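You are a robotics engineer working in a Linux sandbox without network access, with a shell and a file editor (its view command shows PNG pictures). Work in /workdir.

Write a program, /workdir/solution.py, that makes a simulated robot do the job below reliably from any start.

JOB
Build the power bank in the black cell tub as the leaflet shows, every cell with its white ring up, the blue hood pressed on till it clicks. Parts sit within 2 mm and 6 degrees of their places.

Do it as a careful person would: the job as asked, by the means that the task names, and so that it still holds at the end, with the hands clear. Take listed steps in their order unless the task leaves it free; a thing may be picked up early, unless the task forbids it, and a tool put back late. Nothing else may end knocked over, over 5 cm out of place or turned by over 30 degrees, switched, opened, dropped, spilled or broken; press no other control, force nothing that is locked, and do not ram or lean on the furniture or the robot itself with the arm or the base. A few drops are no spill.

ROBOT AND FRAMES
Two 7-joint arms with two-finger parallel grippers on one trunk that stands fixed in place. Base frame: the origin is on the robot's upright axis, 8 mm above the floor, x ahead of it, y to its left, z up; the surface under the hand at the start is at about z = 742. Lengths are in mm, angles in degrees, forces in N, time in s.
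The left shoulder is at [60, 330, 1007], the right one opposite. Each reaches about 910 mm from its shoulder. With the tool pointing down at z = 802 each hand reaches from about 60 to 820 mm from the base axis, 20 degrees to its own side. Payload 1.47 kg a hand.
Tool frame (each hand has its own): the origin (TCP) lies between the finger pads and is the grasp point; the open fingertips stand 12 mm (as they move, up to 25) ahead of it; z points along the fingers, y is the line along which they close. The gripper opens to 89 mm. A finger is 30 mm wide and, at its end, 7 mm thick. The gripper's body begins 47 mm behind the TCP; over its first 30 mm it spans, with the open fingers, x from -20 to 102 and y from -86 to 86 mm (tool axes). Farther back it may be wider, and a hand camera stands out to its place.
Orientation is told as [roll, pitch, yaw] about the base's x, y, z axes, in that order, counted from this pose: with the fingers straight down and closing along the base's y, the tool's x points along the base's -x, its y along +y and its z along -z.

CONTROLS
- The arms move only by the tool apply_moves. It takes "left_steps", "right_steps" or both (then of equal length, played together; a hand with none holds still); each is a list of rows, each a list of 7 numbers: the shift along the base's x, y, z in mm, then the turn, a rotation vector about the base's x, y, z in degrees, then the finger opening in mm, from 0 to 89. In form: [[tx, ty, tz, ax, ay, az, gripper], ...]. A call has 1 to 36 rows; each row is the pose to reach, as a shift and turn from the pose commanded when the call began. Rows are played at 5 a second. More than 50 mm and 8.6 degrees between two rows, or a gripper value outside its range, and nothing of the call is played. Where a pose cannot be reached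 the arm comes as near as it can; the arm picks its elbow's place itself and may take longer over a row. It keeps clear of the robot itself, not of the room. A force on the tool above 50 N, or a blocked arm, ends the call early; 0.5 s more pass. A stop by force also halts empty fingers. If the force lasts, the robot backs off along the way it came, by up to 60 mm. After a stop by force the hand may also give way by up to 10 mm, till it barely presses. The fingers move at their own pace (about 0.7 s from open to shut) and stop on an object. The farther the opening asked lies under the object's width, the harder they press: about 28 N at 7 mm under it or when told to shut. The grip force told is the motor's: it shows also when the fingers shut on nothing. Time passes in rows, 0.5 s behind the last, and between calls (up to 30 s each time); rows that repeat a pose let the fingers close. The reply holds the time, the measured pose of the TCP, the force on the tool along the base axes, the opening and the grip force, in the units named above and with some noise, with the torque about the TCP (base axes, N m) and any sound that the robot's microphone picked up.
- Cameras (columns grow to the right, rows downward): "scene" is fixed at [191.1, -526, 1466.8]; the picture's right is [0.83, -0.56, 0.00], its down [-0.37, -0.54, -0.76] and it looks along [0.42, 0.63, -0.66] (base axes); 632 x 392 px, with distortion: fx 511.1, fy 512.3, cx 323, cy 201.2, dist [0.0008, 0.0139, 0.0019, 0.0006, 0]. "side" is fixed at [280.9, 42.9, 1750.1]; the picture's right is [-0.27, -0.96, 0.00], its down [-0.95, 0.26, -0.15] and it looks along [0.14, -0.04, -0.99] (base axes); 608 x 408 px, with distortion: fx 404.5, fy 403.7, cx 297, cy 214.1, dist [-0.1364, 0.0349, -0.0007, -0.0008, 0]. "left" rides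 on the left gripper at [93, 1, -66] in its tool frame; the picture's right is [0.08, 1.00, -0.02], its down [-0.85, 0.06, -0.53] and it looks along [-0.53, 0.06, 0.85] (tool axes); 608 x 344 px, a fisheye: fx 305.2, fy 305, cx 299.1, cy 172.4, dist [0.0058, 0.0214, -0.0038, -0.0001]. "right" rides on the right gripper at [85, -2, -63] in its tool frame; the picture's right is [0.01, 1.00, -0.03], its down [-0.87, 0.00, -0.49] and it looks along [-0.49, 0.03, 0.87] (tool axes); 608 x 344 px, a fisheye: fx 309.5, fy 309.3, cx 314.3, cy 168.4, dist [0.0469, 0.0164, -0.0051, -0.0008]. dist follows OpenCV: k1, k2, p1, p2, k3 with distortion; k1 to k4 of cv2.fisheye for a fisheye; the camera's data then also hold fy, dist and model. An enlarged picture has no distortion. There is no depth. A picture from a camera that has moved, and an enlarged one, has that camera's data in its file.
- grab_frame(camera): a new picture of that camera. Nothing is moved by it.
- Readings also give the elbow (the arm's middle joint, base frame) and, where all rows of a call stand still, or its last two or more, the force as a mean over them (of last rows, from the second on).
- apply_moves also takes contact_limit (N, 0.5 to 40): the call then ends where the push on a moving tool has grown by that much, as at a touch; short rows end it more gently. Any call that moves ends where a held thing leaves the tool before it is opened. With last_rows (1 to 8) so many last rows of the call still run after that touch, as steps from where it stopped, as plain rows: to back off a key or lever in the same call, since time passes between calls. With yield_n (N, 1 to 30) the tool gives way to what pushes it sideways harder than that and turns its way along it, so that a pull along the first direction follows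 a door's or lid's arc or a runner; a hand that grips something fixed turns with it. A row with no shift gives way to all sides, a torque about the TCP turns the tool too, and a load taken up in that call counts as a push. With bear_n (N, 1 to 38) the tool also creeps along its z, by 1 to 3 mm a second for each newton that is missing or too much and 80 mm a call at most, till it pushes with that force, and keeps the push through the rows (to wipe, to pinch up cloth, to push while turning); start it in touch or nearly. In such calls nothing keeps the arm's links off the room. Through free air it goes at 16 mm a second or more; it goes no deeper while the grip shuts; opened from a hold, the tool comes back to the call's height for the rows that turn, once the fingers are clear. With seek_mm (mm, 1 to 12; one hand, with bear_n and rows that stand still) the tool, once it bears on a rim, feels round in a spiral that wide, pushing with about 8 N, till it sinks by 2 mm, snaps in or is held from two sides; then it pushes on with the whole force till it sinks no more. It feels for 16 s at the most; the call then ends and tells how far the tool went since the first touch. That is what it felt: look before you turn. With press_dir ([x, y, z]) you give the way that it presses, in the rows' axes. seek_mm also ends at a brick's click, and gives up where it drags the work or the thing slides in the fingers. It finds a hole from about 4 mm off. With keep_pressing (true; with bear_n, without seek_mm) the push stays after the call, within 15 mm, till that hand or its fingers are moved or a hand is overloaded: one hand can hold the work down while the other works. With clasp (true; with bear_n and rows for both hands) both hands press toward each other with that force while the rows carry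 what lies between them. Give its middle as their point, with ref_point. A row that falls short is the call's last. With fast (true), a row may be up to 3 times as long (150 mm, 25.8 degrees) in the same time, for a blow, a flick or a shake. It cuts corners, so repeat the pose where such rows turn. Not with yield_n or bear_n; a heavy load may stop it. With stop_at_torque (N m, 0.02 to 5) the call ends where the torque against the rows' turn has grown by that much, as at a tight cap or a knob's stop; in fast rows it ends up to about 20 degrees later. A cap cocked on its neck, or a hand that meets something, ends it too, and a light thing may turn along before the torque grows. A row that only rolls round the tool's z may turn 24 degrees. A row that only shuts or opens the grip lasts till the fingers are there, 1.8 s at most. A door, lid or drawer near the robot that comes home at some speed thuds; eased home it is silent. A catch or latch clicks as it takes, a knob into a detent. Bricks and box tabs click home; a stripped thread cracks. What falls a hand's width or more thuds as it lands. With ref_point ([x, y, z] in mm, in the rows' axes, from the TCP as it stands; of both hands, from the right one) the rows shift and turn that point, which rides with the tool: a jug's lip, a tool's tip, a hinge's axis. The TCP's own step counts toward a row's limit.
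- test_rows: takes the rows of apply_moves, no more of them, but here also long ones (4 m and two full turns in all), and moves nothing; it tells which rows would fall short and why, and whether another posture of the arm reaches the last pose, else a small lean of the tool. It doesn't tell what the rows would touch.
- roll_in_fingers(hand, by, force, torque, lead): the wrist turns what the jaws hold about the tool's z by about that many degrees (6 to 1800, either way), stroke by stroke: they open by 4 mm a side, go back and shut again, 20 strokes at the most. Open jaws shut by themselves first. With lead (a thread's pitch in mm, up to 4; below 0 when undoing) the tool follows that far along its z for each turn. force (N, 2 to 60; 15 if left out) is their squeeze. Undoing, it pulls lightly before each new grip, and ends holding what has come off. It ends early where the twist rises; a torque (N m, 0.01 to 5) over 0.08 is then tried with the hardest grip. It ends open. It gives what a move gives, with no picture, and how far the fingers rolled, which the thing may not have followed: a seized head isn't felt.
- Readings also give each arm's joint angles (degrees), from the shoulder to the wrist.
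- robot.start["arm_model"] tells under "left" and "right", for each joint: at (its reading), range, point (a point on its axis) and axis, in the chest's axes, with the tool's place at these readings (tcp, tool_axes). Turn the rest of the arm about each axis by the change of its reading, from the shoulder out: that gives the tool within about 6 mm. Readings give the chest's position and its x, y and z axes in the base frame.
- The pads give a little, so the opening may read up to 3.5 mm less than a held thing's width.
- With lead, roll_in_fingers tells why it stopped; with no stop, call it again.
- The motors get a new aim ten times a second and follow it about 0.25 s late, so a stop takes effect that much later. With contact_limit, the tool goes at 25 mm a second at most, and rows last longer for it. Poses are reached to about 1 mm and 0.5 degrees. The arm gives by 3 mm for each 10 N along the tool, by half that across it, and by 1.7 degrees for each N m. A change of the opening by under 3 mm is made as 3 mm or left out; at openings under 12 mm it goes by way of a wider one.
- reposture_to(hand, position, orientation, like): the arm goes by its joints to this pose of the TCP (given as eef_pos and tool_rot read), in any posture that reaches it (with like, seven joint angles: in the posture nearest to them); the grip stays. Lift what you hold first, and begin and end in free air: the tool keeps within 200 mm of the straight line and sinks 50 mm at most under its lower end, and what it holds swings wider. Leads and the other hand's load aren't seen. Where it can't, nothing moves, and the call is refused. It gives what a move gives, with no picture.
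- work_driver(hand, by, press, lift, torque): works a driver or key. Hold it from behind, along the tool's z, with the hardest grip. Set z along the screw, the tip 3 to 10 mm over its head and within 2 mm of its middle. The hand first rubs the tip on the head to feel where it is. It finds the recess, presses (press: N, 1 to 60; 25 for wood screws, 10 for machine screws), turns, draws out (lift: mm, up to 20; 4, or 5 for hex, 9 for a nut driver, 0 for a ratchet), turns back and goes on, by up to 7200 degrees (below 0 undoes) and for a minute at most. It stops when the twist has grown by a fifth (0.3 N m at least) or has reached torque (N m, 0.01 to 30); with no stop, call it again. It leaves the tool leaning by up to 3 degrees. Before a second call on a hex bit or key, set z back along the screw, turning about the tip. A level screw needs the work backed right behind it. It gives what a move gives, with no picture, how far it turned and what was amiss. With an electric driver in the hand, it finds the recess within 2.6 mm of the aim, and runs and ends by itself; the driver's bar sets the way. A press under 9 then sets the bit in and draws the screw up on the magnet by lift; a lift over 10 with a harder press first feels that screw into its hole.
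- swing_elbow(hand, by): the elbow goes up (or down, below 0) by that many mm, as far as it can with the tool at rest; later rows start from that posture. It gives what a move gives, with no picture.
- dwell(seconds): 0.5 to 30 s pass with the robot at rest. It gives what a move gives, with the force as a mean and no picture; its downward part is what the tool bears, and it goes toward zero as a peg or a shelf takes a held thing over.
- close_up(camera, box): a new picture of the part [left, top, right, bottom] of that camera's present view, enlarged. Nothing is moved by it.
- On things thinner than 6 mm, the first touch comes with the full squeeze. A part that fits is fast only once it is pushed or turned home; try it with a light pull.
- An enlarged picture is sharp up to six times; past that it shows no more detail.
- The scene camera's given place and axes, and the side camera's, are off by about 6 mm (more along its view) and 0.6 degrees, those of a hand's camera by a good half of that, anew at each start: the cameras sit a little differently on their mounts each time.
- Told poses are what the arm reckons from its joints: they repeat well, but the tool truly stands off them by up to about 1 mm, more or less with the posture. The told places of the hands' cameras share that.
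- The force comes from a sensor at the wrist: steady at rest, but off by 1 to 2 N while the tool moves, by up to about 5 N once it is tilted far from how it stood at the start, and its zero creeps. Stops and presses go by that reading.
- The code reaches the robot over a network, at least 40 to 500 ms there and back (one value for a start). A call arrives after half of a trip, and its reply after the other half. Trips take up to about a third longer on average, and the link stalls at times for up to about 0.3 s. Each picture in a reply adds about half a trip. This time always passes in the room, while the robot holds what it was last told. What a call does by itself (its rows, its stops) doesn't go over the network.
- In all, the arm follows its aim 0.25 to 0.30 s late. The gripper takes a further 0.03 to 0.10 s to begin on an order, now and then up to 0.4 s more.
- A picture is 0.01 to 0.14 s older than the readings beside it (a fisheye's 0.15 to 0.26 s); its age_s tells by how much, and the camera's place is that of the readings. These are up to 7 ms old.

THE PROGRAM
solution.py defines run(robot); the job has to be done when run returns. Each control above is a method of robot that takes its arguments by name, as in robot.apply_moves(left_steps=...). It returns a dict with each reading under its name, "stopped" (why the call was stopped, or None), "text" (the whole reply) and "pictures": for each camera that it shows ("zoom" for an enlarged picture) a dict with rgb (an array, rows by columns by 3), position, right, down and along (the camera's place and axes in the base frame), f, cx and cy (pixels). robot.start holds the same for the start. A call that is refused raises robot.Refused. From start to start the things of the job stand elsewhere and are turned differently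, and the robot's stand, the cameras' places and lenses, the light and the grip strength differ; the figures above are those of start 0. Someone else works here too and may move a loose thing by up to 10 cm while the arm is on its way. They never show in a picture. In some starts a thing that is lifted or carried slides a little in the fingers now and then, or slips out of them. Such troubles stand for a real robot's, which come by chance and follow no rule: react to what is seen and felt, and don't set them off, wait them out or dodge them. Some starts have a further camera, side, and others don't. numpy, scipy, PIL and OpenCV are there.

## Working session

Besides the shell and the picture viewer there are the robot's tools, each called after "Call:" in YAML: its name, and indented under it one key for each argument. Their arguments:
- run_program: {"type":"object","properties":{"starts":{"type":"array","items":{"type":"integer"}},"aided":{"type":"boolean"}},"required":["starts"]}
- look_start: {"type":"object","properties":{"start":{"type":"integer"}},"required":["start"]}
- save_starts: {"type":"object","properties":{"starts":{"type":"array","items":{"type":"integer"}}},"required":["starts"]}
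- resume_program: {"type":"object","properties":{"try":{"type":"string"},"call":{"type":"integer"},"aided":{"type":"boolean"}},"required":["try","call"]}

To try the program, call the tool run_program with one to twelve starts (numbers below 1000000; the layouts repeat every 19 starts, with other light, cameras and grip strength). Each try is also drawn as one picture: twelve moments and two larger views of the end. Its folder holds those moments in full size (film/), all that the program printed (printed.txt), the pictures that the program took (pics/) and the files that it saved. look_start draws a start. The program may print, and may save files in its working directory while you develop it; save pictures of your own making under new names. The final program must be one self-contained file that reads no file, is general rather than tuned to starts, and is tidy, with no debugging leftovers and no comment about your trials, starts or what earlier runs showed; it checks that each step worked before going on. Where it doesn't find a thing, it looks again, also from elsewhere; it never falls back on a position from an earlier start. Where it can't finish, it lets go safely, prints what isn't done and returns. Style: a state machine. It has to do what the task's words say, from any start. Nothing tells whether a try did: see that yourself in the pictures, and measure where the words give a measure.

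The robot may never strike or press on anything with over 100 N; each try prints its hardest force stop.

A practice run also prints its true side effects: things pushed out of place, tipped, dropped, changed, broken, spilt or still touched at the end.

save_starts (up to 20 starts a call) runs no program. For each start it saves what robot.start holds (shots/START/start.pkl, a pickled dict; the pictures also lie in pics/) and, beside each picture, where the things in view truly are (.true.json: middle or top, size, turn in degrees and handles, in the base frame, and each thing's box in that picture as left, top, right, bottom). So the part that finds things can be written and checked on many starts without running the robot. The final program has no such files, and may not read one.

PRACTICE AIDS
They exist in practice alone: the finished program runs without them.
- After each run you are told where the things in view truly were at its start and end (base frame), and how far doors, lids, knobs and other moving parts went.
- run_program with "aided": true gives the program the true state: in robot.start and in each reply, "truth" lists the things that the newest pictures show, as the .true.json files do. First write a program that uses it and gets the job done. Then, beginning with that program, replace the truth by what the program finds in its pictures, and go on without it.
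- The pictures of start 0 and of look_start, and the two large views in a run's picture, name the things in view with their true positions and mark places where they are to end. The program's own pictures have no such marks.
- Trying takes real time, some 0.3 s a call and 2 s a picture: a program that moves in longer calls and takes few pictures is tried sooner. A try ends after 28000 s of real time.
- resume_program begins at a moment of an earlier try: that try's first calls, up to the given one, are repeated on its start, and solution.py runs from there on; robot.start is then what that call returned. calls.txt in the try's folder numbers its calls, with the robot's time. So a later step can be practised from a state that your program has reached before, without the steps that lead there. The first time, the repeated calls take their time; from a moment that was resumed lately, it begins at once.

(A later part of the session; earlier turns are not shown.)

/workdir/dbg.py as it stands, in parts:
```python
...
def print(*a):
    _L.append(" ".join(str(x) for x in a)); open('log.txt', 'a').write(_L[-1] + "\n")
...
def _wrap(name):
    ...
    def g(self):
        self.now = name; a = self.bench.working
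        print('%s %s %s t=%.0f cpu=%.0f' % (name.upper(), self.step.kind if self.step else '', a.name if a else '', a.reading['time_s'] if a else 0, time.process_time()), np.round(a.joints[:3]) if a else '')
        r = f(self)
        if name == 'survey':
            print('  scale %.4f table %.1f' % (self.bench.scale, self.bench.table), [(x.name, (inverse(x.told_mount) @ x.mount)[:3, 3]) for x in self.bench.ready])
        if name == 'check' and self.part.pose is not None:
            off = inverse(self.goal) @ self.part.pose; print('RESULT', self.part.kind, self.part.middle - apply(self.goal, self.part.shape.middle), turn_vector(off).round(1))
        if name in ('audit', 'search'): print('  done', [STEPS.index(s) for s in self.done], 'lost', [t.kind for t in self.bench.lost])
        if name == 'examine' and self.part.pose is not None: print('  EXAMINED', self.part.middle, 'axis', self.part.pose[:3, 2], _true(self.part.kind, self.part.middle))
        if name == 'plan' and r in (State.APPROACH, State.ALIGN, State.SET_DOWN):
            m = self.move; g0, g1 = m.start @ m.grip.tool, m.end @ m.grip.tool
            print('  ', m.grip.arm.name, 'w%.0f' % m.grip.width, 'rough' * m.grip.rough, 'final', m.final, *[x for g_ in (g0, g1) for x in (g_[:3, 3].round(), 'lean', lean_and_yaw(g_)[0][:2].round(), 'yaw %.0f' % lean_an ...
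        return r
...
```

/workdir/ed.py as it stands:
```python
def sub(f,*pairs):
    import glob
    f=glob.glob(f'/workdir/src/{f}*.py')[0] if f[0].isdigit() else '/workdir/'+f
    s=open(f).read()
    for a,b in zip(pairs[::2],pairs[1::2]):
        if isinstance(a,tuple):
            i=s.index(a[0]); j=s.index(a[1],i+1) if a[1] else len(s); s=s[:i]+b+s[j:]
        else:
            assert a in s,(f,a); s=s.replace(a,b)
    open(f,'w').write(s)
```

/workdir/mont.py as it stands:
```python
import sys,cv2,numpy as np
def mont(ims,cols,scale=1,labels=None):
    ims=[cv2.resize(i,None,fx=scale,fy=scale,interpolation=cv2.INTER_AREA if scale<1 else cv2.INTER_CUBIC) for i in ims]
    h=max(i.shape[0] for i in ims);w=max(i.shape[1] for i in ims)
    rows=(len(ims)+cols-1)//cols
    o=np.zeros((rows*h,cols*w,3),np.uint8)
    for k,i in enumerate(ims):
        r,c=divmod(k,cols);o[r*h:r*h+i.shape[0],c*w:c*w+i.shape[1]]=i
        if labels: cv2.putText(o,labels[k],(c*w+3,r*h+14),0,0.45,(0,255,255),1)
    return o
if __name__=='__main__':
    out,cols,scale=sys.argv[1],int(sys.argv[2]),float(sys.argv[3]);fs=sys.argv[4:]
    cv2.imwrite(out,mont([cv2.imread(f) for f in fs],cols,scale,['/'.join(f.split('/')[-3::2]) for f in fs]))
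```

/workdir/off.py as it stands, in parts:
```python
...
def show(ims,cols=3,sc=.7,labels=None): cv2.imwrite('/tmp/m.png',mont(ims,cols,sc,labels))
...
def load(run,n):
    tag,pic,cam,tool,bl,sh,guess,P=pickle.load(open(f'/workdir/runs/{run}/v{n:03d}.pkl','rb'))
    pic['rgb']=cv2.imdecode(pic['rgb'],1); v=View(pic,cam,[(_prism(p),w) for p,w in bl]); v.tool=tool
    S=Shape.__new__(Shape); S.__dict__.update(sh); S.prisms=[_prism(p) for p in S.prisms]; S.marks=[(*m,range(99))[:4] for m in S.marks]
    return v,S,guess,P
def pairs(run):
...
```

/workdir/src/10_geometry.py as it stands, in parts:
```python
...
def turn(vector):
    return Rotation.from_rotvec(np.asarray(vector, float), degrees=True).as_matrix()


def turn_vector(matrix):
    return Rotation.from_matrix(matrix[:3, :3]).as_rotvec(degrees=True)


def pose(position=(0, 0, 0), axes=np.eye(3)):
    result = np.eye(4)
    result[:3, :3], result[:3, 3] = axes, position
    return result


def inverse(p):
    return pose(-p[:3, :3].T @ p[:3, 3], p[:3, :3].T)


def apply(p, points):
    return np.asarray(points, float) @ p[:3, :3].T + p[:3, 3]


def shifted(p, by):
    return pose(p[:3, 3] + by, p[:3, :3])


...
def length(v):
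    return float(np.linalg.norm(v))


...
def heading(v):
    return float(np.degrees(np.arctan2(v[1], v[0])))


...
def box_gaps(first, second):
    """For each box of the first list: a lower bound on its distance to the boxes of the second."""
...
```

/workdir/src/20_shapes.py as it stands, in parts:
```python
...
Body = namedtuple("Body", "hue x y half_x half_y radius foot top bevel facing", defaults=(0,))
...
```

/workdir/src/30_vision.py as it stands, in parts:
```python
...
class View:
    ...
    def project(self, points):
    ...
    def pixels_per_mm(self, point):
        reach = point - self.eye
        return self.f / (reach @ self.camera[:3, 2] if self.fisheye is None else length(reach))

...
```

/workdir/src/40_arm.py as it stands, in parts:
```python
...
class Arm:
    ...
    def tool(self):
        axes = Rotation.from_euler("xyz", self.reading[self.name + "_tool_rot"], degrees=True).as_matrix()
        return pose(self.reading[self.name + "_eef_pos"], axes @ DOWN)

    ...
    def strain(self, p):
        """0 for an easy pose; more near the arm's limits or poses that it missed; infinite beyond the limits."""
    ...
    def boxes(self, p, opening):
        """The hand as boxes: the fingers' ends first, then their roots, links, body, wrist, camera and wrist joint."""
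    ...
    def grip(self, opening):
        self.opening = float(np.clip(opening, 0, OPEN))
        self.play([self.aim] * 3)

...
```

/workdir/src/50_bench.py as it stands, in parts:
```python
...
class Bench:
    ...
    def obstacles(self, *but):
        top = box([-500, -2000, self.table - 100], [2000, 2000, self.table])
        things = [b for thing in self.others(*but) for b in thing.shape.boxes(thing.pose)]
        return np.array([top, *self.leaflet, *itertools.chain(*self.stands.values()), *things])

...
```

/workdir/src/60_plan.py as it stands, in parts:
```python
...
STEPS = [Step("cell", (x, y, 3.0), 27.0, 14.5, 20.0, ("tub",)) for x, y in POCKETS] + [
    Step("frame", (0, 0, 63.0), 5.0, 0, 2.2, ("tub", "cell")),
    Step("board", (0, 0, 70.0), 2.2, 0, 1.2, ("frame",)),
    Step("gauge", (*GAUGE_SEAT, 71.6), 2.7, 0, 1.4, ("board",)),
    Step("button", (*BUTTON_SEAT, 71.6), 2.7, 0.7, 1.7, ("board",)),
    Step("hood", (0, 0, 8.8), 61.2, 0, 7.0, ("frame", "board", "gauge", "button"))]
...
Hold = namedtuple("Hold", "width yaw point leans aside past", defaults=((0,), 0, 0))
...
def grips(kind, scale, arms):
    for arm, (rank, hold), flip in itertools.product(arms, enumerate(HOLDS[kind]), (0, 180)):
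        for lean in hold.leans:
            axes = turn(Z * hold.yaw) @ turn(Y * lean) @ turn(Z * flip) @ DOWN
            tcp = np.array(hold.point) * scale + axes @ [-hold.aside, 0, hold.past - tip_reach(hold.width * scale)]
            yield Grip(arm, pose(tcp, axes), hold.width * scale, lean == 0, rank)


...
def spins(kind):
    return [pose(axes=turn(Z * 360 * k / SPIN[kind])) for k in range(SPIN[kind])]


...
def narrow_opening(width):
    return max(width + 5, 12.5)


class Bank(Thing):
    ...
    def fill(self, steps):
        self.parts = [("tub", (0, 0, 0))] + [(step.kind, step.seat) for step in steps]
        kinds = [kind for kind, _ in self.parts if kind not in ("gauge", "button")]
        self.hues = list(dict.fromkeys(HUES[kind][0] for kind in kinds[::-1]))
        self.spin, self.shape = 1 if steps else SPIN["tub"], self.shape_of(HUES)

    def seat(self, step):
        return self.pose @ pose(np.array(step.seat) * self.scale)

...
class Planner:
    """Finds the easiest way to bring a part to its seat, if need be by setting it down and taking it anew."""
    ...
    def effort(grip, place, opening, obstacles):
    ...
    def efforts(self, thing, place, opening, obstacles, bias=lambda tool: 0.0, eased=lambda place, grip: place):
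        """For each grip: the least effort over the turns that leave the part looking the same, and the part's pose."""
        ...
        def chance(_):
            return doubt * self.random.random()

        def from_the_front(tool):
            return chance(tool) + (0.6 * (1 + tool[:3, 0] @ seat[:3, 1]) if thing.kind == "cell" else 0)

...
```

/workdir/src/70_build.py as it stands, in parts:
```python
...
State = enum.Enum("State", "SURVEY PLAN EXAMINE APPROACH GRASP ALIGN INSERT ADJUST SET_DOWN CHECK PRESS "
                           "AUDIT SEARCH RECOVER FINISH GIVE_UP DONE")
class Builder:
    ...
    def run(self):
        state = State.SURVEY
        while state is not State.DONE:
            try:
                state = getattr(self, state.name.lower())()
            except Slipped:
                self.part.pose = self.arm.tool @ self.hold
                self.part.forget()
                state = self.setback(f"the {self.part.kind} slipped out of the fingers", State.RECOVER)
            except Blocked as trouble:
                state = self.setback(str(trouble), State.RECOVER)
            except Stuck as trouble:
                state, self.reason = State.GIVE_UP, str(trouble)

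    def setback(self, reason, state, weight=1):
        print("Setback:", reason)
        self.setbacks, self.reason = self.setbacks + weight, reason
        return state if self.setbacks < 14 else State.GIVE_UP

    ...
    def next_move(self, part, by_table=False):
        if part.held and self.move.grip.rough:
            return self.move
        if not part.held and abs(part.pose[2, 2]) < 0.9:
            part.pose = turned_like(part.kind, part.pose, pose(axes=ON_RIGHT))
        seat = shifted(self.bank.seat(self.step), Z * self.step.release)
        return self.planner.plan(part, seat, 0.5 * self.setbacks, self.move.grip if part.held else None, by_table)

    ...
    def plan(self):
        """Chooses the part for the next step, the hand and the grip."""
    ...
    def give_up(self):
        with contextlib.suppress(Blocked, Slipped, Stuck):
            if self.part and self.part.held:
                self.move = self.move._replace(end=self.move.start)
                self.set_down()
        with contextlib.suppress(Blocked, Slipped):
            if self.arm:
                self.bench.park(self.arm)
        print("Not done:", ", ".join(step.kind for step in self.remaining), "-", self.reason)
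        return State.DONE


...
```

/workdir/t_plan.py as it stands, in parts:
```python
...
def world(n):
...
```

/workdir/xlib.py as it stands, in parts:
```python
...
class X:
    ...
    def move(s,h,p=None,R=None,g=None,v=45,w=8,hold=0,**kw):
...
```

View /tmp/m.png

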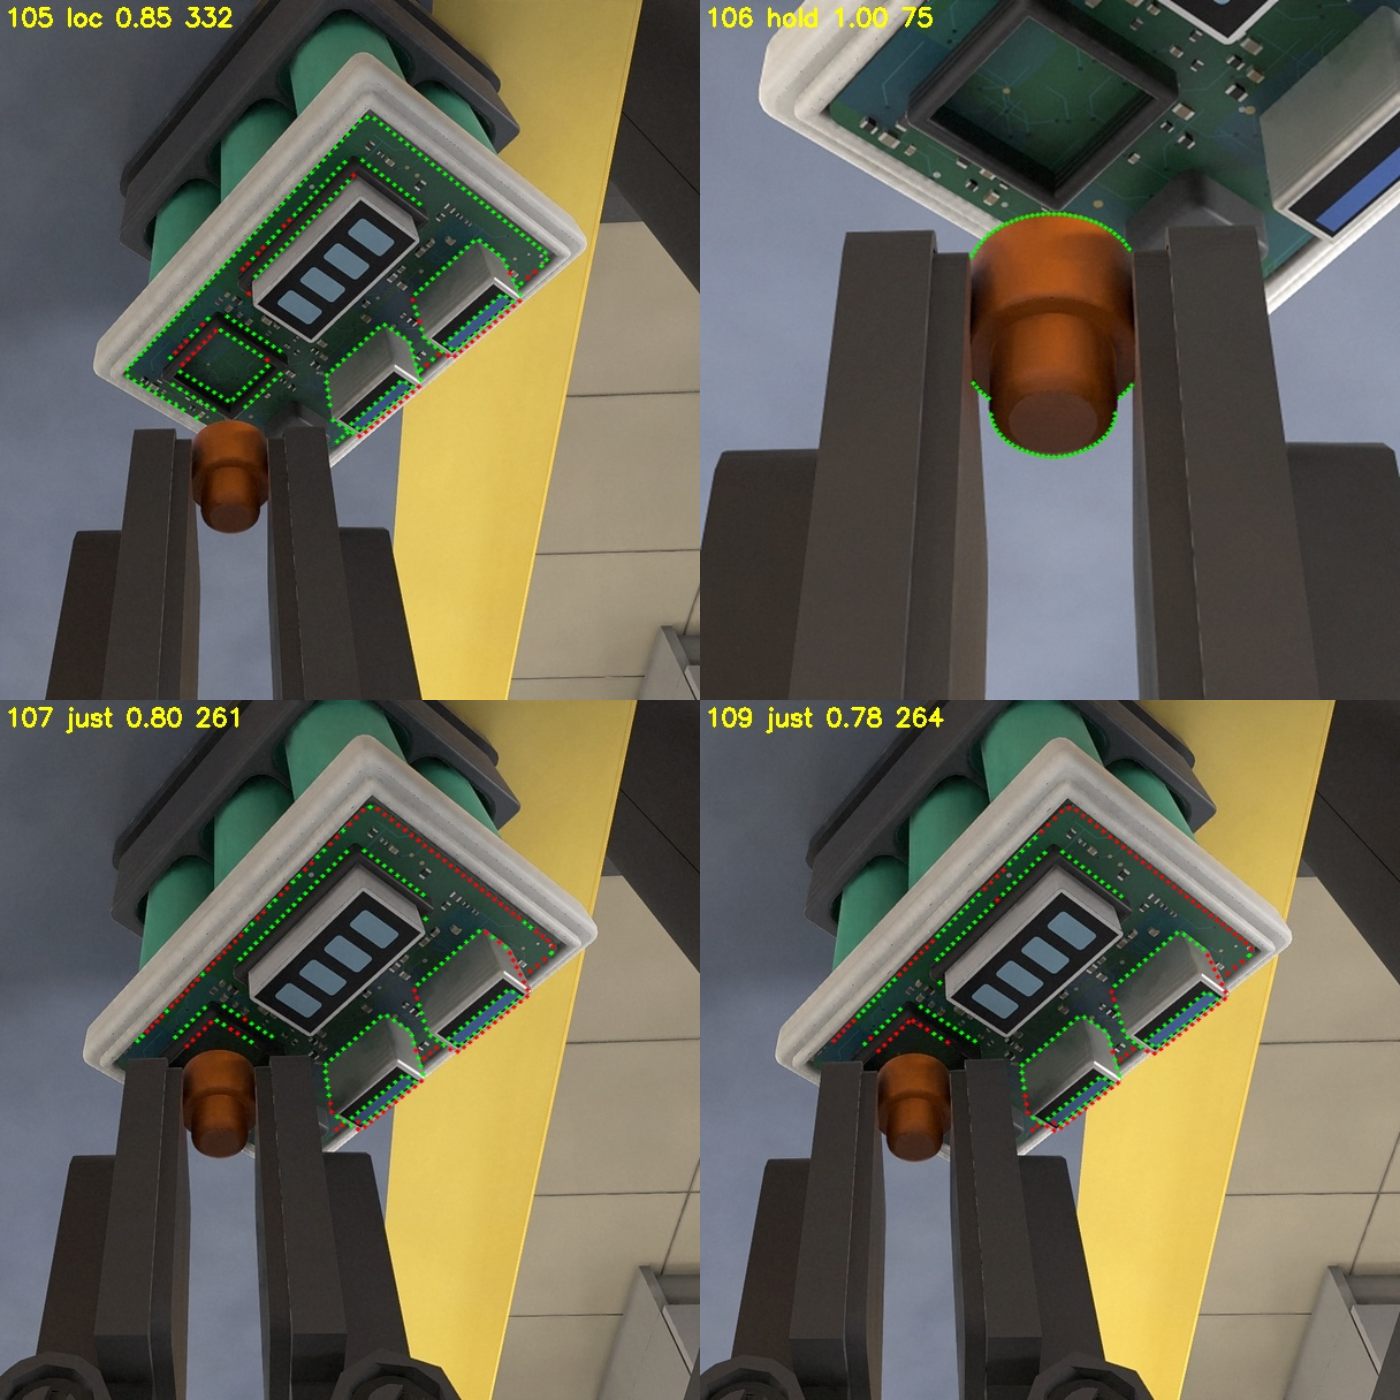

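```bash
cd /workdir && cat off.py; cat t_plan.py | head -60
```

```text
import sys,pickle,time,glob,json
for _f in sorted(glob.glob('/workdir/src/*.py')): exec(compile(open(_f).read(),_f,'exec'))
from mont import mont
np.set_printoptions(suppress=True,linewidth=170,precision=2)
def pic(f):
    d=json.load(open(f[:-4]+'.json')); d={k:np.array(v) if isinstance(v,list) else v for k,v in d.items()}; d['rgb']=cv2.imread(f)[...,::-1]; return d
def told(f): p=pic(f); return View(p,Arm.told_camera(p))
def draw(v,sh,P,gam=.8,im=None):
    if im is None: im=(255*(np.clip(v.rgb[...,::-1],0,255)/255)**gam).astype(np.uint8).copy()
    if P is None: return im
    e=visible_edges(v,sh,P)
    if len(e.points)==0: return im
    g,c=match_edges(v,e,4)
    for p,gg,k in zip(e.pixels,g,c): cv2.circle(im,tuple(int(t) for t in np.rint(p*16)),22,(0,255,0) if k>.2 and abs(gg)<2 else (0,0,255),-1,cv2.LINE_AA,4)
    return im
def show(ims,cols=3,sc=.7,labels=None): cv2.imwrite('/tmp/m.png',mont(ims,cols,sc,labels))
def _prism(d): p=Prism.__new__(Prism); p.__dict__.update({'facing':0,**d}); return p
def load(run,n):
    tag,pic,cam,tool,bl,sh,guess,P=pickle.load(open(f'/workdir/runs/{run}/v{n:03d}.pkl','rb'))
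    pic['rgb']=cv2.imdecode(pic['rgb'],1); v=View(pic,cam,[(_prism(p),w) for p,w in bl]); v.tool=tool
    S=Shape.__new__(Shape); S.__dict__.update(sh); S.prisms=[_prism(p) for p in S.prisms]; S.marks=[(*m,range(99))[:4] for m in S.marks]
    return v,S,guess,P
def pairs(run):
    L=open(f'/workdir/runs/{run}/log.txt').read().splitlines(); out=[]; s=1
    for i,l in enumerate(L):
        w=l.split()
        if w and w[0]=='scale': s=float(w[1])
        if w and w[0].isupper() and 't=' in l: state,kind,arm=w[:3]
        if w and w[0]=='joint' and L[i-1].split()[0][0]=='v' and L[i-2].split()[0][0]=='v': out.append((state,kind,arm,s,int(L[i-2].split()[0][1:]),int(L[i-1].split()[0][1:])))
    return out
from off import *
class R:
    start=pickle.load(open('shots/0/start.pkl','rb'))
def truth(n):
    o={}
    for f in sorted(glob.glob(f'shots/{n}/pics/*.true.json')):
        j=json.load(open(f)); j=j if isinstance(j,list) else j['things']
        for t in j: o[t['name'],tuple(t['centre'])]=t
    return list(o.values())
def world(n):
    T=truth(n); g=lambda k:[t for t in T if t['name'].endswith(k)]
    b=Bench(R); b.ready=b.arms; b.working=b.arms[0]
    b.measure_rack(np.array([[*t['centre'][:2],t['foot_top_z'][1]] for t in g('round cell')]))
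    for k,name in (('frame','contact frame'),('board','power board'),('gauge','charge gauge'),('button','push button'),('hood','blue hood')):
        t=g(name)[0]; sh=b.shape(k); b.things.append(Thing(k,sh,sh.resting(*t['centre'][:2],t['foot_top_z'][0],turn(Z*t['yaw'])@(ON_FRONT if k=='hood' else UPRIGHT))))
    t=g('cell tub')[0]; P=pose([*t['centre'][:2],b.table],turn(Z*t['yaw'])); bank=Bank(min((P@s for s in spins('tub')),key=lambda p:p[0,1]),b.scale,b.table); b.things.append(bank)
    frame,board,gauge,button=b.things[6:10]
    b.note_rest(board,gauge,button)
    b.outline=[t.middle[:2] for t in b.things]
    for t in g('leaflet')[:1]:
        a=turn(Z*(t['yaw']+90))@turn(Y*34); c=np.array(t['centre']); f=c-a[:,2]*(c[2]-b.table)/a[2,2]
        b.leaflet=[box([0,-240,-100],[250,240,350],pose(f,a))]; b.outline+=[(f+s*200*a[:,1])[:2] for s in (-1,1)]
    return b,bank
def chain(b,bank,th,step):
    pl=Planner(b); o=''
    for k in range(6):
        if abs(th.pose[2,2])<.9: th.pose=turned_like(th.kind,th.pose,pose(axes=ON_RIGHT))
        m=pl.plan(th,shifted(bank.seat(step),Z*step.release),0)
        m=m or pl.clearing(th,0)
        if m is None: return o+'X'
        o+='P' if m.grip.rough else str(m.grip.rank)
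        if m.final: return o
        f=m.end
        if levelled(th.shape,f,1)[2,:3].__abs__().max()<.9999 and th.kind in SELF_RIGHTING and f[2,2]>(-.6 if th.kind!="board" else -.3): f=pose(f[:3,3],turn(swing(f[:3,2],Z))@f[:3,:3]) if th.kind in('frame','board') else levelled(th.shape,f,44)
        th.pose=th.shape.resting(*apply(m.end,th.shape.middle)[:2],b.table,f[:3,:3]); b.working=m.grip.arm
    return o+'L'
if __name__=='__main__':
    rng=np.random.default_rng(1)
    for n in map(int,sys.argv[1:]):
        b,bank=world(n); o=[]; t0=time.time()
        for i,step in enumerate(STEPS):
            th=min([t for t in b.things if t.kind==step.kind],key=lambda t:length(t.middle-bank.middle)); home=th.middle
            if i==10: break
            r=[chain(b,bank,th,step)]
            if i in (7,8,9):
                for face in FACES[th.kind]:
                    for _ in range(100):
                        xy=(home+(bank.middle-home)*rng.random()+rng.normal(0,30,3))[:2]
                        th.pose=th.shape.resting(*xy,b.table,turn(Z*rng.random()*360)@face)
                        if box_gaps(th.shape.boxes(th.pose),b.obstacles(th)[1:]).min()>1: break
                    gap=box_gaps(th.shape.boxes(th.pose),b.obstacles(th)[1:]).min(); r.append(chain(b,bank,th,step).replace('X','X%.0f'%gap))
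            o.append(step.kind[:2]+':'+','.join(r)); b.things.remove(th); bank.fill(STEPS[:i+1])
        print(n,*o,'%.0fs'%(time.time()-t0),flush=True)
```

```bash
cd /workdir && cat > a.py <<'E'
from off import *
ims=[]
for run in ('035_start66','034_start52','033_start40'):
    try: ps=[p for p in pairs(run) if p[:2] in (('APPROACH','board'),('CHECK','board'))]
    except Exception as e: print(e); continue
    for st,k,arm,s,a,b in ps[:2]:
        for n in (a,b)[:1] if st=='APPROACH' else (b,):
            v,S,g,P=load(run,n)
            c=apply(P,np.array([20,10.5,3.6])*s); px=v.project(c); h=9*v.pixels_per_mm(c); K=220/h
            M=np.array([[K,0,220-K*px[0]],[0,K,220-K*px[1]]])
            im=cv2.warpAffine((255*(np.clip(v.rgb[...,::-1],0,255)/255)**.6).astype(np.uint8),M,(440,440),flags=cv2.INTER_CUBIC)
            for z,col in ((1.6,(0,255,0)),(5.6,(0,255,255)),(6.6,(0,0,255))):
                for sx in (-1,1):
                    for sy in (-1,1):
                        q=(v.project(apply(P,np.array([20+4.3*sx,10.5+4.3*sy,z])*s))-px)*K+220
                        cv2.circle(im,tuple(int(t) for t in q),2,col,-1)
            ims.append(im)
show(ims,3,1)
E
python a.py
```

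```text
(no output)
```

View /tmp/m.png

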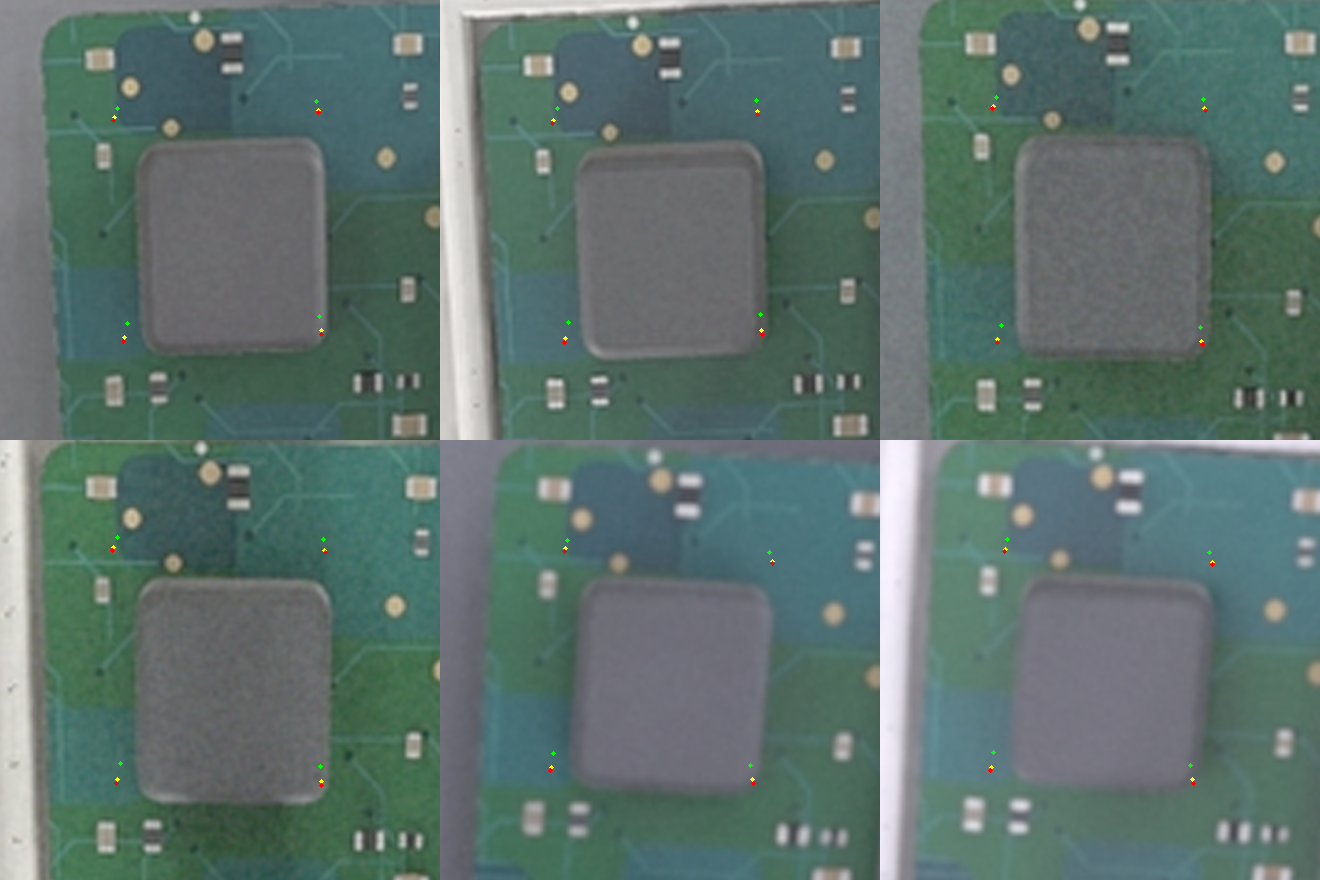

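```bash
cd /workdir && cp -r src old/src_035 && python - <<'E'
from ed import sub
sub('20','Body(None, 20.0, 10.5, 4.3, 4.3, 1.0, 1.6, 5.6, 0.3)','Body(None, 19.5, 11.0, 4.3, 4.3, 1.0, 1.6, 6.7, 0.3)')
sub('60','''    def plan(self, thing, seat, doubt, held_by=None, by_table=False):
        """The next move, or None. With doubt, as after a failed try, near equals of the best way get their turn."""
''','''    def plan(self, thing, seat, doubt, jams, held_by=None, by_table=False):
        """The next move, or None.

        With doubt, as after a setback, near equals of the best way get their turn.
        The tool poses in which the part has jammed are shunned.
        """
''',
'''        def from_the_front(tool):
            return chance(tool) + (0.6 * (1 + tool[:3, 0] @ seat[:3, 1]) if thing.kind == "cell" else 0)
''','''        def at_the_seat(tool):
            from_behind = 0.6 * (1 + tool[:3, 0] @ seat[:3, 1]) if thing.kind == "cell" else 0
            return chance(tool) + from_behind + 1.5 * sum(length(turn_vector(tool @ inverse(jam))) < 15 for jam in jams)
''','narrow_opening, obstacles, from_the_front)','narrow_opening, obstacles, at_the_seat)')
sub('70','self.done, self.views, self.stops, self.reason = [], [], [], ""\n        self.setbacks = self.jams = self.regrips','self.done, self.views, self.stops, self.jams, self.reason = [], [], [], [], ""\n        self.setbacks = self.regrips',
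'self.setbacks = self.jams = self.regrips = 0\n        return State.PLAN','self.setbacks, self.regrips, self.jams = 0, 0, []\n        return State.PLAN',
'''        return self.planner.plan(part, seat, 0.5 * self.setbacks, self.move.grip if part.held else None, by_table)''',
'''        held_by = self.move.grip if part.held else None
        return self.planner.plan(part, seat, 0.5 * self.setbacks, self.jams, held_by, by_table)''',
'''            self.move = self.next_move(self.part, self.jams > 1 or not due) or self.move._replace(end=self.move.start, final=False)
''','''            put_back = self.move._replace(end=self.move.start, final=False)
            self.move = self.next_move(self.part, self.tries > 1 or not due) or put_back
''',
'self.move, self.part.pose, self.jams = move, move.start, 0','self.move, self.part.pose, self.tries = move, move.start, 0',
'''        self.jams += 1
        return self.setback(f"the {step.kind} didn't go in"''','''        self.tries, self.jams = self.tries + 1, self.jams + [seated]
        return self.setback(f"the {step.kind} didn't go in"''',
'''        self.jams += 1
        return self.setback(f"the {part.kind} didn't go home", State.CHECK if self.jams < 2''','''        self.tries += 1
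        return self.setback(f"the {part.kind} didn't go home", State.CHECK if self.tries < 2''',
'self.setbacks = self.regrips = self.relapses = 0','self.setbacks = self.tries = self.regrips = self.relapses = 0')
E
grep -n "jams\|tries" src/*.py; sed -i 's/step.release),0)/step.release),0,[])/' t_plan.py
cat > a.py <<'E'
from t_plan import *
for n in range(19):
    b,bank=world(n)
    keep=[t for t in b.things if t.kind in ('button','hood','tub')]; b.things=keep; bank.fill(STEPS[:9])
    th=keep[0]; pl=Planner(b); seat=shifted(bank.seat(STEPS[9]),Z*.7); J=[]; o=[]
    for k in range(2):
        m=pl.plan(th,seat,0,J,m.grip if k else None); T=m.end@m.grip.tool; J.append(T)
        L=inverse(bank.pose)@T
        ob=b.obstacles(th); hi=[x for x in ob if x[3,2]+x[4,2]>seat[2,3]+3 and length((x[3]-seat[:3,3])[:2])<60]
        gaps=box_gaps(m.grip.arm.boxes(T,narrow_opening(m.grip.width))[:2]+m.grip.arm.boxes(T,m.grip.width)[:2],hi).min()
        o.append('%s %s rank%d yaw %.0f gap %.1f strain %.1f'%(m.grip.arm.name,m.final,m.grip.rank,heading(L[:3,0]),gaps,m.grip.arm.strain(T)))
    print(n,*o,sep=' | ')
E
python a.py
```

```text
src/60_plan.py:157:    def plan(self, thing, seat, doubt, jams, held_by=None, by_table=False):
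src/60_plan.py:170:            return chance(tool) + from_behind + 1.5 * sum(length(turn_vector(tool @ inverse(jam))) < 15 for jam in jams)
src/70_build.py:12:        self.done, self.views, self.stops, self.jams, self.reason = [], [], [], [], ""
src/70_build.py:13:        self.setbacks = self.tries = self.regrips = self.relapses = 0
src/70_build.py:154:        self.setbacks, self.regrips, self.jams = 0, 0, []
src/70_build.py:166:        return self.planner.plan(part, seat, 0.5 * self.setbacks, self.jams, held_by, by_table)
src/70_build.py:196:            self.move = self.next_move(self.part, self.tries > 1 or not due) or put_back
src/70_build.py:210:                self.move, self.part.pose, self.tries = move, move.start, 0
src/70_build.py:287:        self.tries, self.jams = self.tries + 1, self.jams + [seated]
src/70_build.py:354:        self.tries += 1
src/70_build.py:355:        return self.setback(f"the {part.kind} didn't go home", State.CHECK if self.tries < 2 else State.PLAN)Traceback (most recent call last):
  File "/workdir/a.py", line 7, in <module>
    m=pl.plan(th,seat,0,J,m.grip if k else None); T=m.end@m.grip.tool; J.append(T)
                                                    ^^^^^
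AttributeError: 'NoneType' object has no attribute 'end'
```

```bash
cd /workdir && cat > b.py <<'E'
from t_plan import *
b,bank=world(0)
b.things=[t for t in b.things if t.kind in ('button','hood','tub')]; bank.fill(STEPS[:9])
th=b.things[0]; pl=Planner(b); seat=shifted(bank.seat(STEPS[9]),Z*.7); ob=b.obstacles(th)
print(th.kind, b.scale, th.pose[:3,3], b.table)
print(pl.efforts(th,th.pose,wide_opening,ob)[0]); print(pl.efforts(th,seat,narrow_opening,ob)[0])
print([(g.arm.name,g.rank) for g in pl.grips['button']])
for g in pl.grips['button'][8:12]:
  for sp in spins('button'):
    T=seat@sp@g.tool; L=inverse(bank.pose)@T
    print(g.rank,'%.0f'%heading(L[:3,0]), L[:3,3].round(1), box_gaps(g.arm.boxes(T,narrow_opening(g.width))[:4]+g.arm.boxes(T,g.width)[:2],ob).round(1), '%.1f'%g.arm.strain(T), '%.1f'%pl.effort(g,seat@sp,narrow_opening(g.width),ob))
E
python b.py | head -45
```

```text
button 1.0151069775069623 [465. -67. 755.] 742.0180464620474
[0.82 0.82 0.96 0.96  inf  inf  inf  inf 1.   1.   1.1  1.1   inf  inf  inf  inf]
[inf inf inf inf inf inf inf inf inf inf inf inf inf inf inf inf]
[('left', 0), ('left', 0), ('left', 1), ('left', 1), ('left', 2), ('left', 2), ('left', 3), ('left', 3), ('right', 0), ('right', 0), ('right', 1), ('right', 1), ('right', 2), ('right', 2), ('right', 3), ('right', 3)]
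0 -170 [ 24.6  -5.6 101.2] [ 0.7 -1.7 16.4 11.3  0.8 -0.3] inf inf
0 -140 [ 22.8  -1.6 101.2] [ 0.7 -1.7 16.3 11.3  0.8 -1.6] inf inf
0 -110 [ 19.1   0.9 101.2] [ 0.7 -3.1 16.3 11.3  0.8 -1.6] inf inf
0 -80 [ 14.8   1.3 101.2] [-1.7 -6.7 15.2 11.3 -1.6 -6.6] inf inf
0 -50 [ 10.8  -0.6 101.2] [-1.7 -4.2 11.3 11.3 -1.6 -3.5] inf inf
0 -20 [  8.3  -4.2 101.2] [-6.7 -4.2 11.3 13.8 -5.5 -4.1] inf inf
0 10 [  7.9  -8.6 101.2] [-1.7  0.7 11.3 13.8 -2.6  0.8] inf inf
0 40 [  9.7 -12.6 101.2] [-4.2  0.7 11.3 13.8 -4.1  0.8] inf inf
0 70 [ 13.3 -15.1 101.2] [-3.2  0.7 11.3 16.3 -0.7  0.8] inf inf
0 100 [ 17.7 -15.5 101.2] [-0.8  0.7 11.3 16.3  0.8  0.8] inf inf
0 130 [ 21.7 -13.6 101.2] [-0.5 -0.8 13.8 14.5  0.8  0.8] inf inf
0 160 [ 24.2 -10.  101.2] [ 0.7 -1.7 13.8 11.3  0.8  0.2] inf inf
0 10 [  7.9  -8.6 101.2] [-1.7  0.7 11.3 13.8 -2.6  0.8] inf inf
0 40 [  9.7 -12.6 101.2] [-4.2  0.7 11.3 13.8 -4.1  0.8] inf inf
0 70 [ 13.3 -15.1 101.2] [-3.2  0.7 11.3 16.3 -0.7  0.8] inf inf
0 100 [ 17.7 -15.5 101.2] [-0.8  0.7 11.3 16.3  0.8  0.8] inf inf
0 130 [ 21.7 -13.6 101.2] [-0.5 -0.8 13.8 14.5  0.8  0.8] inf inf
0 160 [ 24.2 -10.  101.2] [ 0.7 -1.7 13.8 11.3  0.8  0.2] inf inf
0 -170 [ 24.6  -5.6 101.2] [ 0.7 -1.7 16.4 11.3  0.8 -0.3] inf inf
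0 -140 [ 22.8  -1.6 101.2] [ 0.7 -1.7 16.3 11.3  0.8 -1.6] inf inf
0 -110 [ 19.1   0.9 101.2] [ 0.7 -3.1 16.3 11.3  0.8 -1.6] inf inf
0 -80 [ 14.8   1.3 101.2] [-1.7 -6.7 15.2 11.3 -1.6 -6.6] inf inf
0 -50 [ 10.8  -0.6 101.2] [-1.7 -4.2 11.3 11.3 -1.6 -3.5] inf inf
0 -20 [  8.3  -4.2 101.2] [-6.7 -4.2 11.3 13.8 -5.5 -4.1] inf inf
1 -170 [  7.9  -8.6 101.2] [ 0.7 -1.7 13.8 11.3  0.8 -2.6] inf inf
1 -140 [  9.7 -12.6 101.2] [ 0.7 -4.2 13.8 11.3  0.8 -4.1] inf inf
1 -110 [ 13.3 -15.1 101.2] [ 0.7 -3.2 16.3 11.3  0.8 -0.7] inf inf
1 -80 [ 17.7 -15.5 101.2] [ 0.7 -0.8 16.3 11.3  0.8  0.8] inf inf
1 -50 [ 21.7 -13.6 101.2] [-0.8 -0.5 14.5 13.8  0.8  0.8] inf inf
1 -20 [ 24.2 -10.  101.2] [-1.7  0.7 11.3 13.8  0.2  0.8] inf inf
1 10 [ 24.6  -5.6 101.2] [-1.7  0.7 11.3 16.4 -0.3  0.8] inf inf
1 40 [ 22.8  -1.6 101.2] [-1.7  0.7 11.3 16.3 -1.6  0.8] inf inf
1 70 [ 19.1   0.9 101.2] [-3.1  0.7 11.3 16.3 -1.6  0.8] inf inf
1 100 [ 14.8   1.3 101.2] [-6.7 -1.7 11.3 15.2 -6.6 -1.6] inf inf
1 130 [ 10.8  -0.6 101.2] [-4.2 -1.7 11.3 11.3 -3.5 -1.6] inf inf
1 160 [  8.3  -4.2 101.2] [-4.2 -6.7 13.8 11.3 -4.1 -5.5] inf inf
1 10 [ 24.6  -5.6 101.2] [-1.7  0.7 11.3 16.4 -0.3  0.8] inf inf
1 40 [ 22.8  -1.6 101.2] [-1.7  0.7 11.3 16.3 -1.6  0.8] inf inf
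1 70 [ 19.1   0.9 101.2] [-3.1  0.7 11.3 16.3 -1.6  0.8] inf inf
1 100 [ 14.8   1.3 101.2] [-6.7 -1.7 11.3 15.2 -6.6 -1.6] inf inf
1 130 [ 10.8  -0.6 101.2] [-4.2 -1.7 11.3 11.3 -3.5 -1.6] inf inf
```

```bash
cd /workdir && python - <<'E'
from ed import sub
sub('20','Body(None, 19.5, 11.0, 4.3, 4.3, 1.0, 1.6, 6.7, 0.3)','Body(None, 19.0, 10.0, 4.1, 4.1, 1.0, 1.6, 6.7, 0.3)')
sub('60','[Hold(11.0, 10, (0, 0, 2.8), aside=8.5), Hold(11.0, 10, (0, 0, 2.8), aside=-8.5),','[Hold(11.0, 0, (0, 0, 2.8), aside=8.5), Hold(11.0, 0, (0, 0, 2.8), aside=-8.5),',
 'return max(width + 5, 12.5)','return max(width + (5 if width > 15 else 4), 12.5)')
sub('70','arm.grip(narrow_opening(self.move.grip.width))','arm.grip(narrow_opening(max(self.move.grip.width, arm.width)))')
E
python a.py; grep -h "scale" runs/03[345]*/log.txt | awk '{print $2}' | sort | sed -n '1p;$p'
```

```text
0 | left True rank1 yaw -90 gap 0.6 strain 0.0 | left True rank1 yaw -60 gap -0.7 strain 0.0
1 | right True rank0 yaw 90 gap 0.3 strain 0.0 | right True rank0 yaw 90 gap 0.3 strain 0.0
2 | left True rank1 yaw -90 gap 0.2 strain 0.1 | left True rank1 yaw -90 gap 0.2 strain 0.1
3 | right True rank1 yaw -90 gap -0.0 strain 0.0 | right True rank1 yaw -90 gap -0.0 strain 0.0
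4 | left True rank0 yaw 90 gap 0.7 strain 0.0 | left True rank0 yaw 120 gap -0.6 strain 0.0
5 | left True rank0 yaw 90 gap 0.7 strain 0.1 | left True rank0 yaw 120 gap -0.6 strain 0.0
6 | right True rank0 yaw 90 gap 0.0 strain 0.0 | right True rank0 yaw 90 gap 0.0 strain 0.0
7 | left True rank0 yaw 90 gap -0.1 strain 0.0 | left True rank0 yaw 90 gap -0.1 strain 0.0
8 | left True rank1 yaw -90 gap 0.1 strain 0.0 | left True rank1 yaw -90 gap 0.1 strain 0.0
9 | right True rank0 yaw 90 gap -0.0 strain 0.0 | right True rank0 yaw 90 gap -0.0 strain 0.0
10 | left True rank0 yaw 90 gap 0.1 strain 0.0 | left True rank0 yaw 90 gap 0.1 strain 0.0
11 | right True rank0 yaw 90 gap -0.1 strain 0.0 | right True rank0 yaw 90 gap -0.1 strain 0.0
12 | left True rank1 yaw -90 gap -0.2 strain 0.0 | left True rank1 yaw -90 gap -0.2 strain 0.0
13 | left True rank0 yaw 90 gap -0.1 strain 0.0 | left True rank0 yaw 90 gap -0.1 strain 0.0
14 | right True rank0 yaw 90 gap 0.2 strain 0.0 | right True rank0 yaw 90 gap 0.2 strain 0.0
15 | right True rank0 yaw 90 gap 0.2 strain 0.0 | right True rank0 yaw 90 gap 0.2 strain 0.0
16 | right True rank0 yaw 90 gap 0.2 strain 0.2 | right True rank0 yaw 90 gap 0.2 strain 0.2
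17 | right True rank0 yaw 90 gap 0.2 strain 0.0 | right True rank0 yaw 90 gap 0.2 strain 0.0
18 | left True rank0 yaw 90 gap -0.2 strain 0.1 | left True rank0 yaw 90 gap -0.2 strain 0.1
0.9209
1.0178
```

```bash
cd /workdir && python - <<'E'
from ed import sub
sub('70','''            except Blocked as trouble:
                state = self.setback(str(trouble), State.RECOVER)
            except Stuck as trouble:
                state, self.reason = State.GIVE_UP, str(trouble)
''','''            except Stuck as trouble:
                state, self.reason = State.GIVE_UP, str(trouble)
            except Exception as trouble:  # a blocked move, a refused call or a picture that can't be made out
                state = self.setback(str(trouble), State.RECOVER)
''','with contextlib.suppress(Blocked, Slipped, Stuck):','with contextlib.suppress(Exception):','with contextlib.suppress(Blocked, Slipped):\n            if self.arm:','with contextlib.suppress(Exception):\n            if self.arm:')
s=open('dbg.py').read()
s=s.replace("        r = f(self)\n","        try: r = f(self)\n        except (Blocked, Slipped, Stuck): raise\n        except Exception: print('Setback: CRASH', traceback.format_exc()); raise\n")
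open('dbg.py','w').write(s)
E
awk 'length>120{print FILENAME":"FNR": "length}' src/*.py; python -m pyflakes --version; python -m flake8 --version; python -m pycodestyle --version
```

```text
src/20_shapes.py:77: 123
src/20_shapes.py:97: 127
src/30_vision.py:161: 121
src/30_vision.py:230: 125
src/40_arm.py:96: 122
src/40_arm.py:208: 128
src/50_bench.py:28: 124
src/50_bench.py:45: 125
src/50_bench.py:55: 122
src/50_bench.py:77: 123
src/50_bench.py:83: 124
src/50_bench.py:232: 121
src/50_bench.py:280: 128
src/50_bench.py:291: 126
src/50_bench.py:308: 146
src/50_bench.py:363: 123
src/50_bench.py:377: 124
src/50_bench.py:385: 121
src/50_bench.py:411: 134
src/60_plan.py:25: 123
src/60_plan.py:69: 125
src/60_plan.py:188: 121
src/60_plan.py:201: 124
src/60_plan.py:207: 122
src/60_plan.py:209: 133
src/60_plan.py:213: 122
src/60_plan.py:230: 133
src/70_build.py:254: 123
src/70_build.py:338: 123
src/70_build.py:366: 135
python3.13: No module named pyflakes
python3.13: No module named flake8
python3.13: No module named pycodestyle
```

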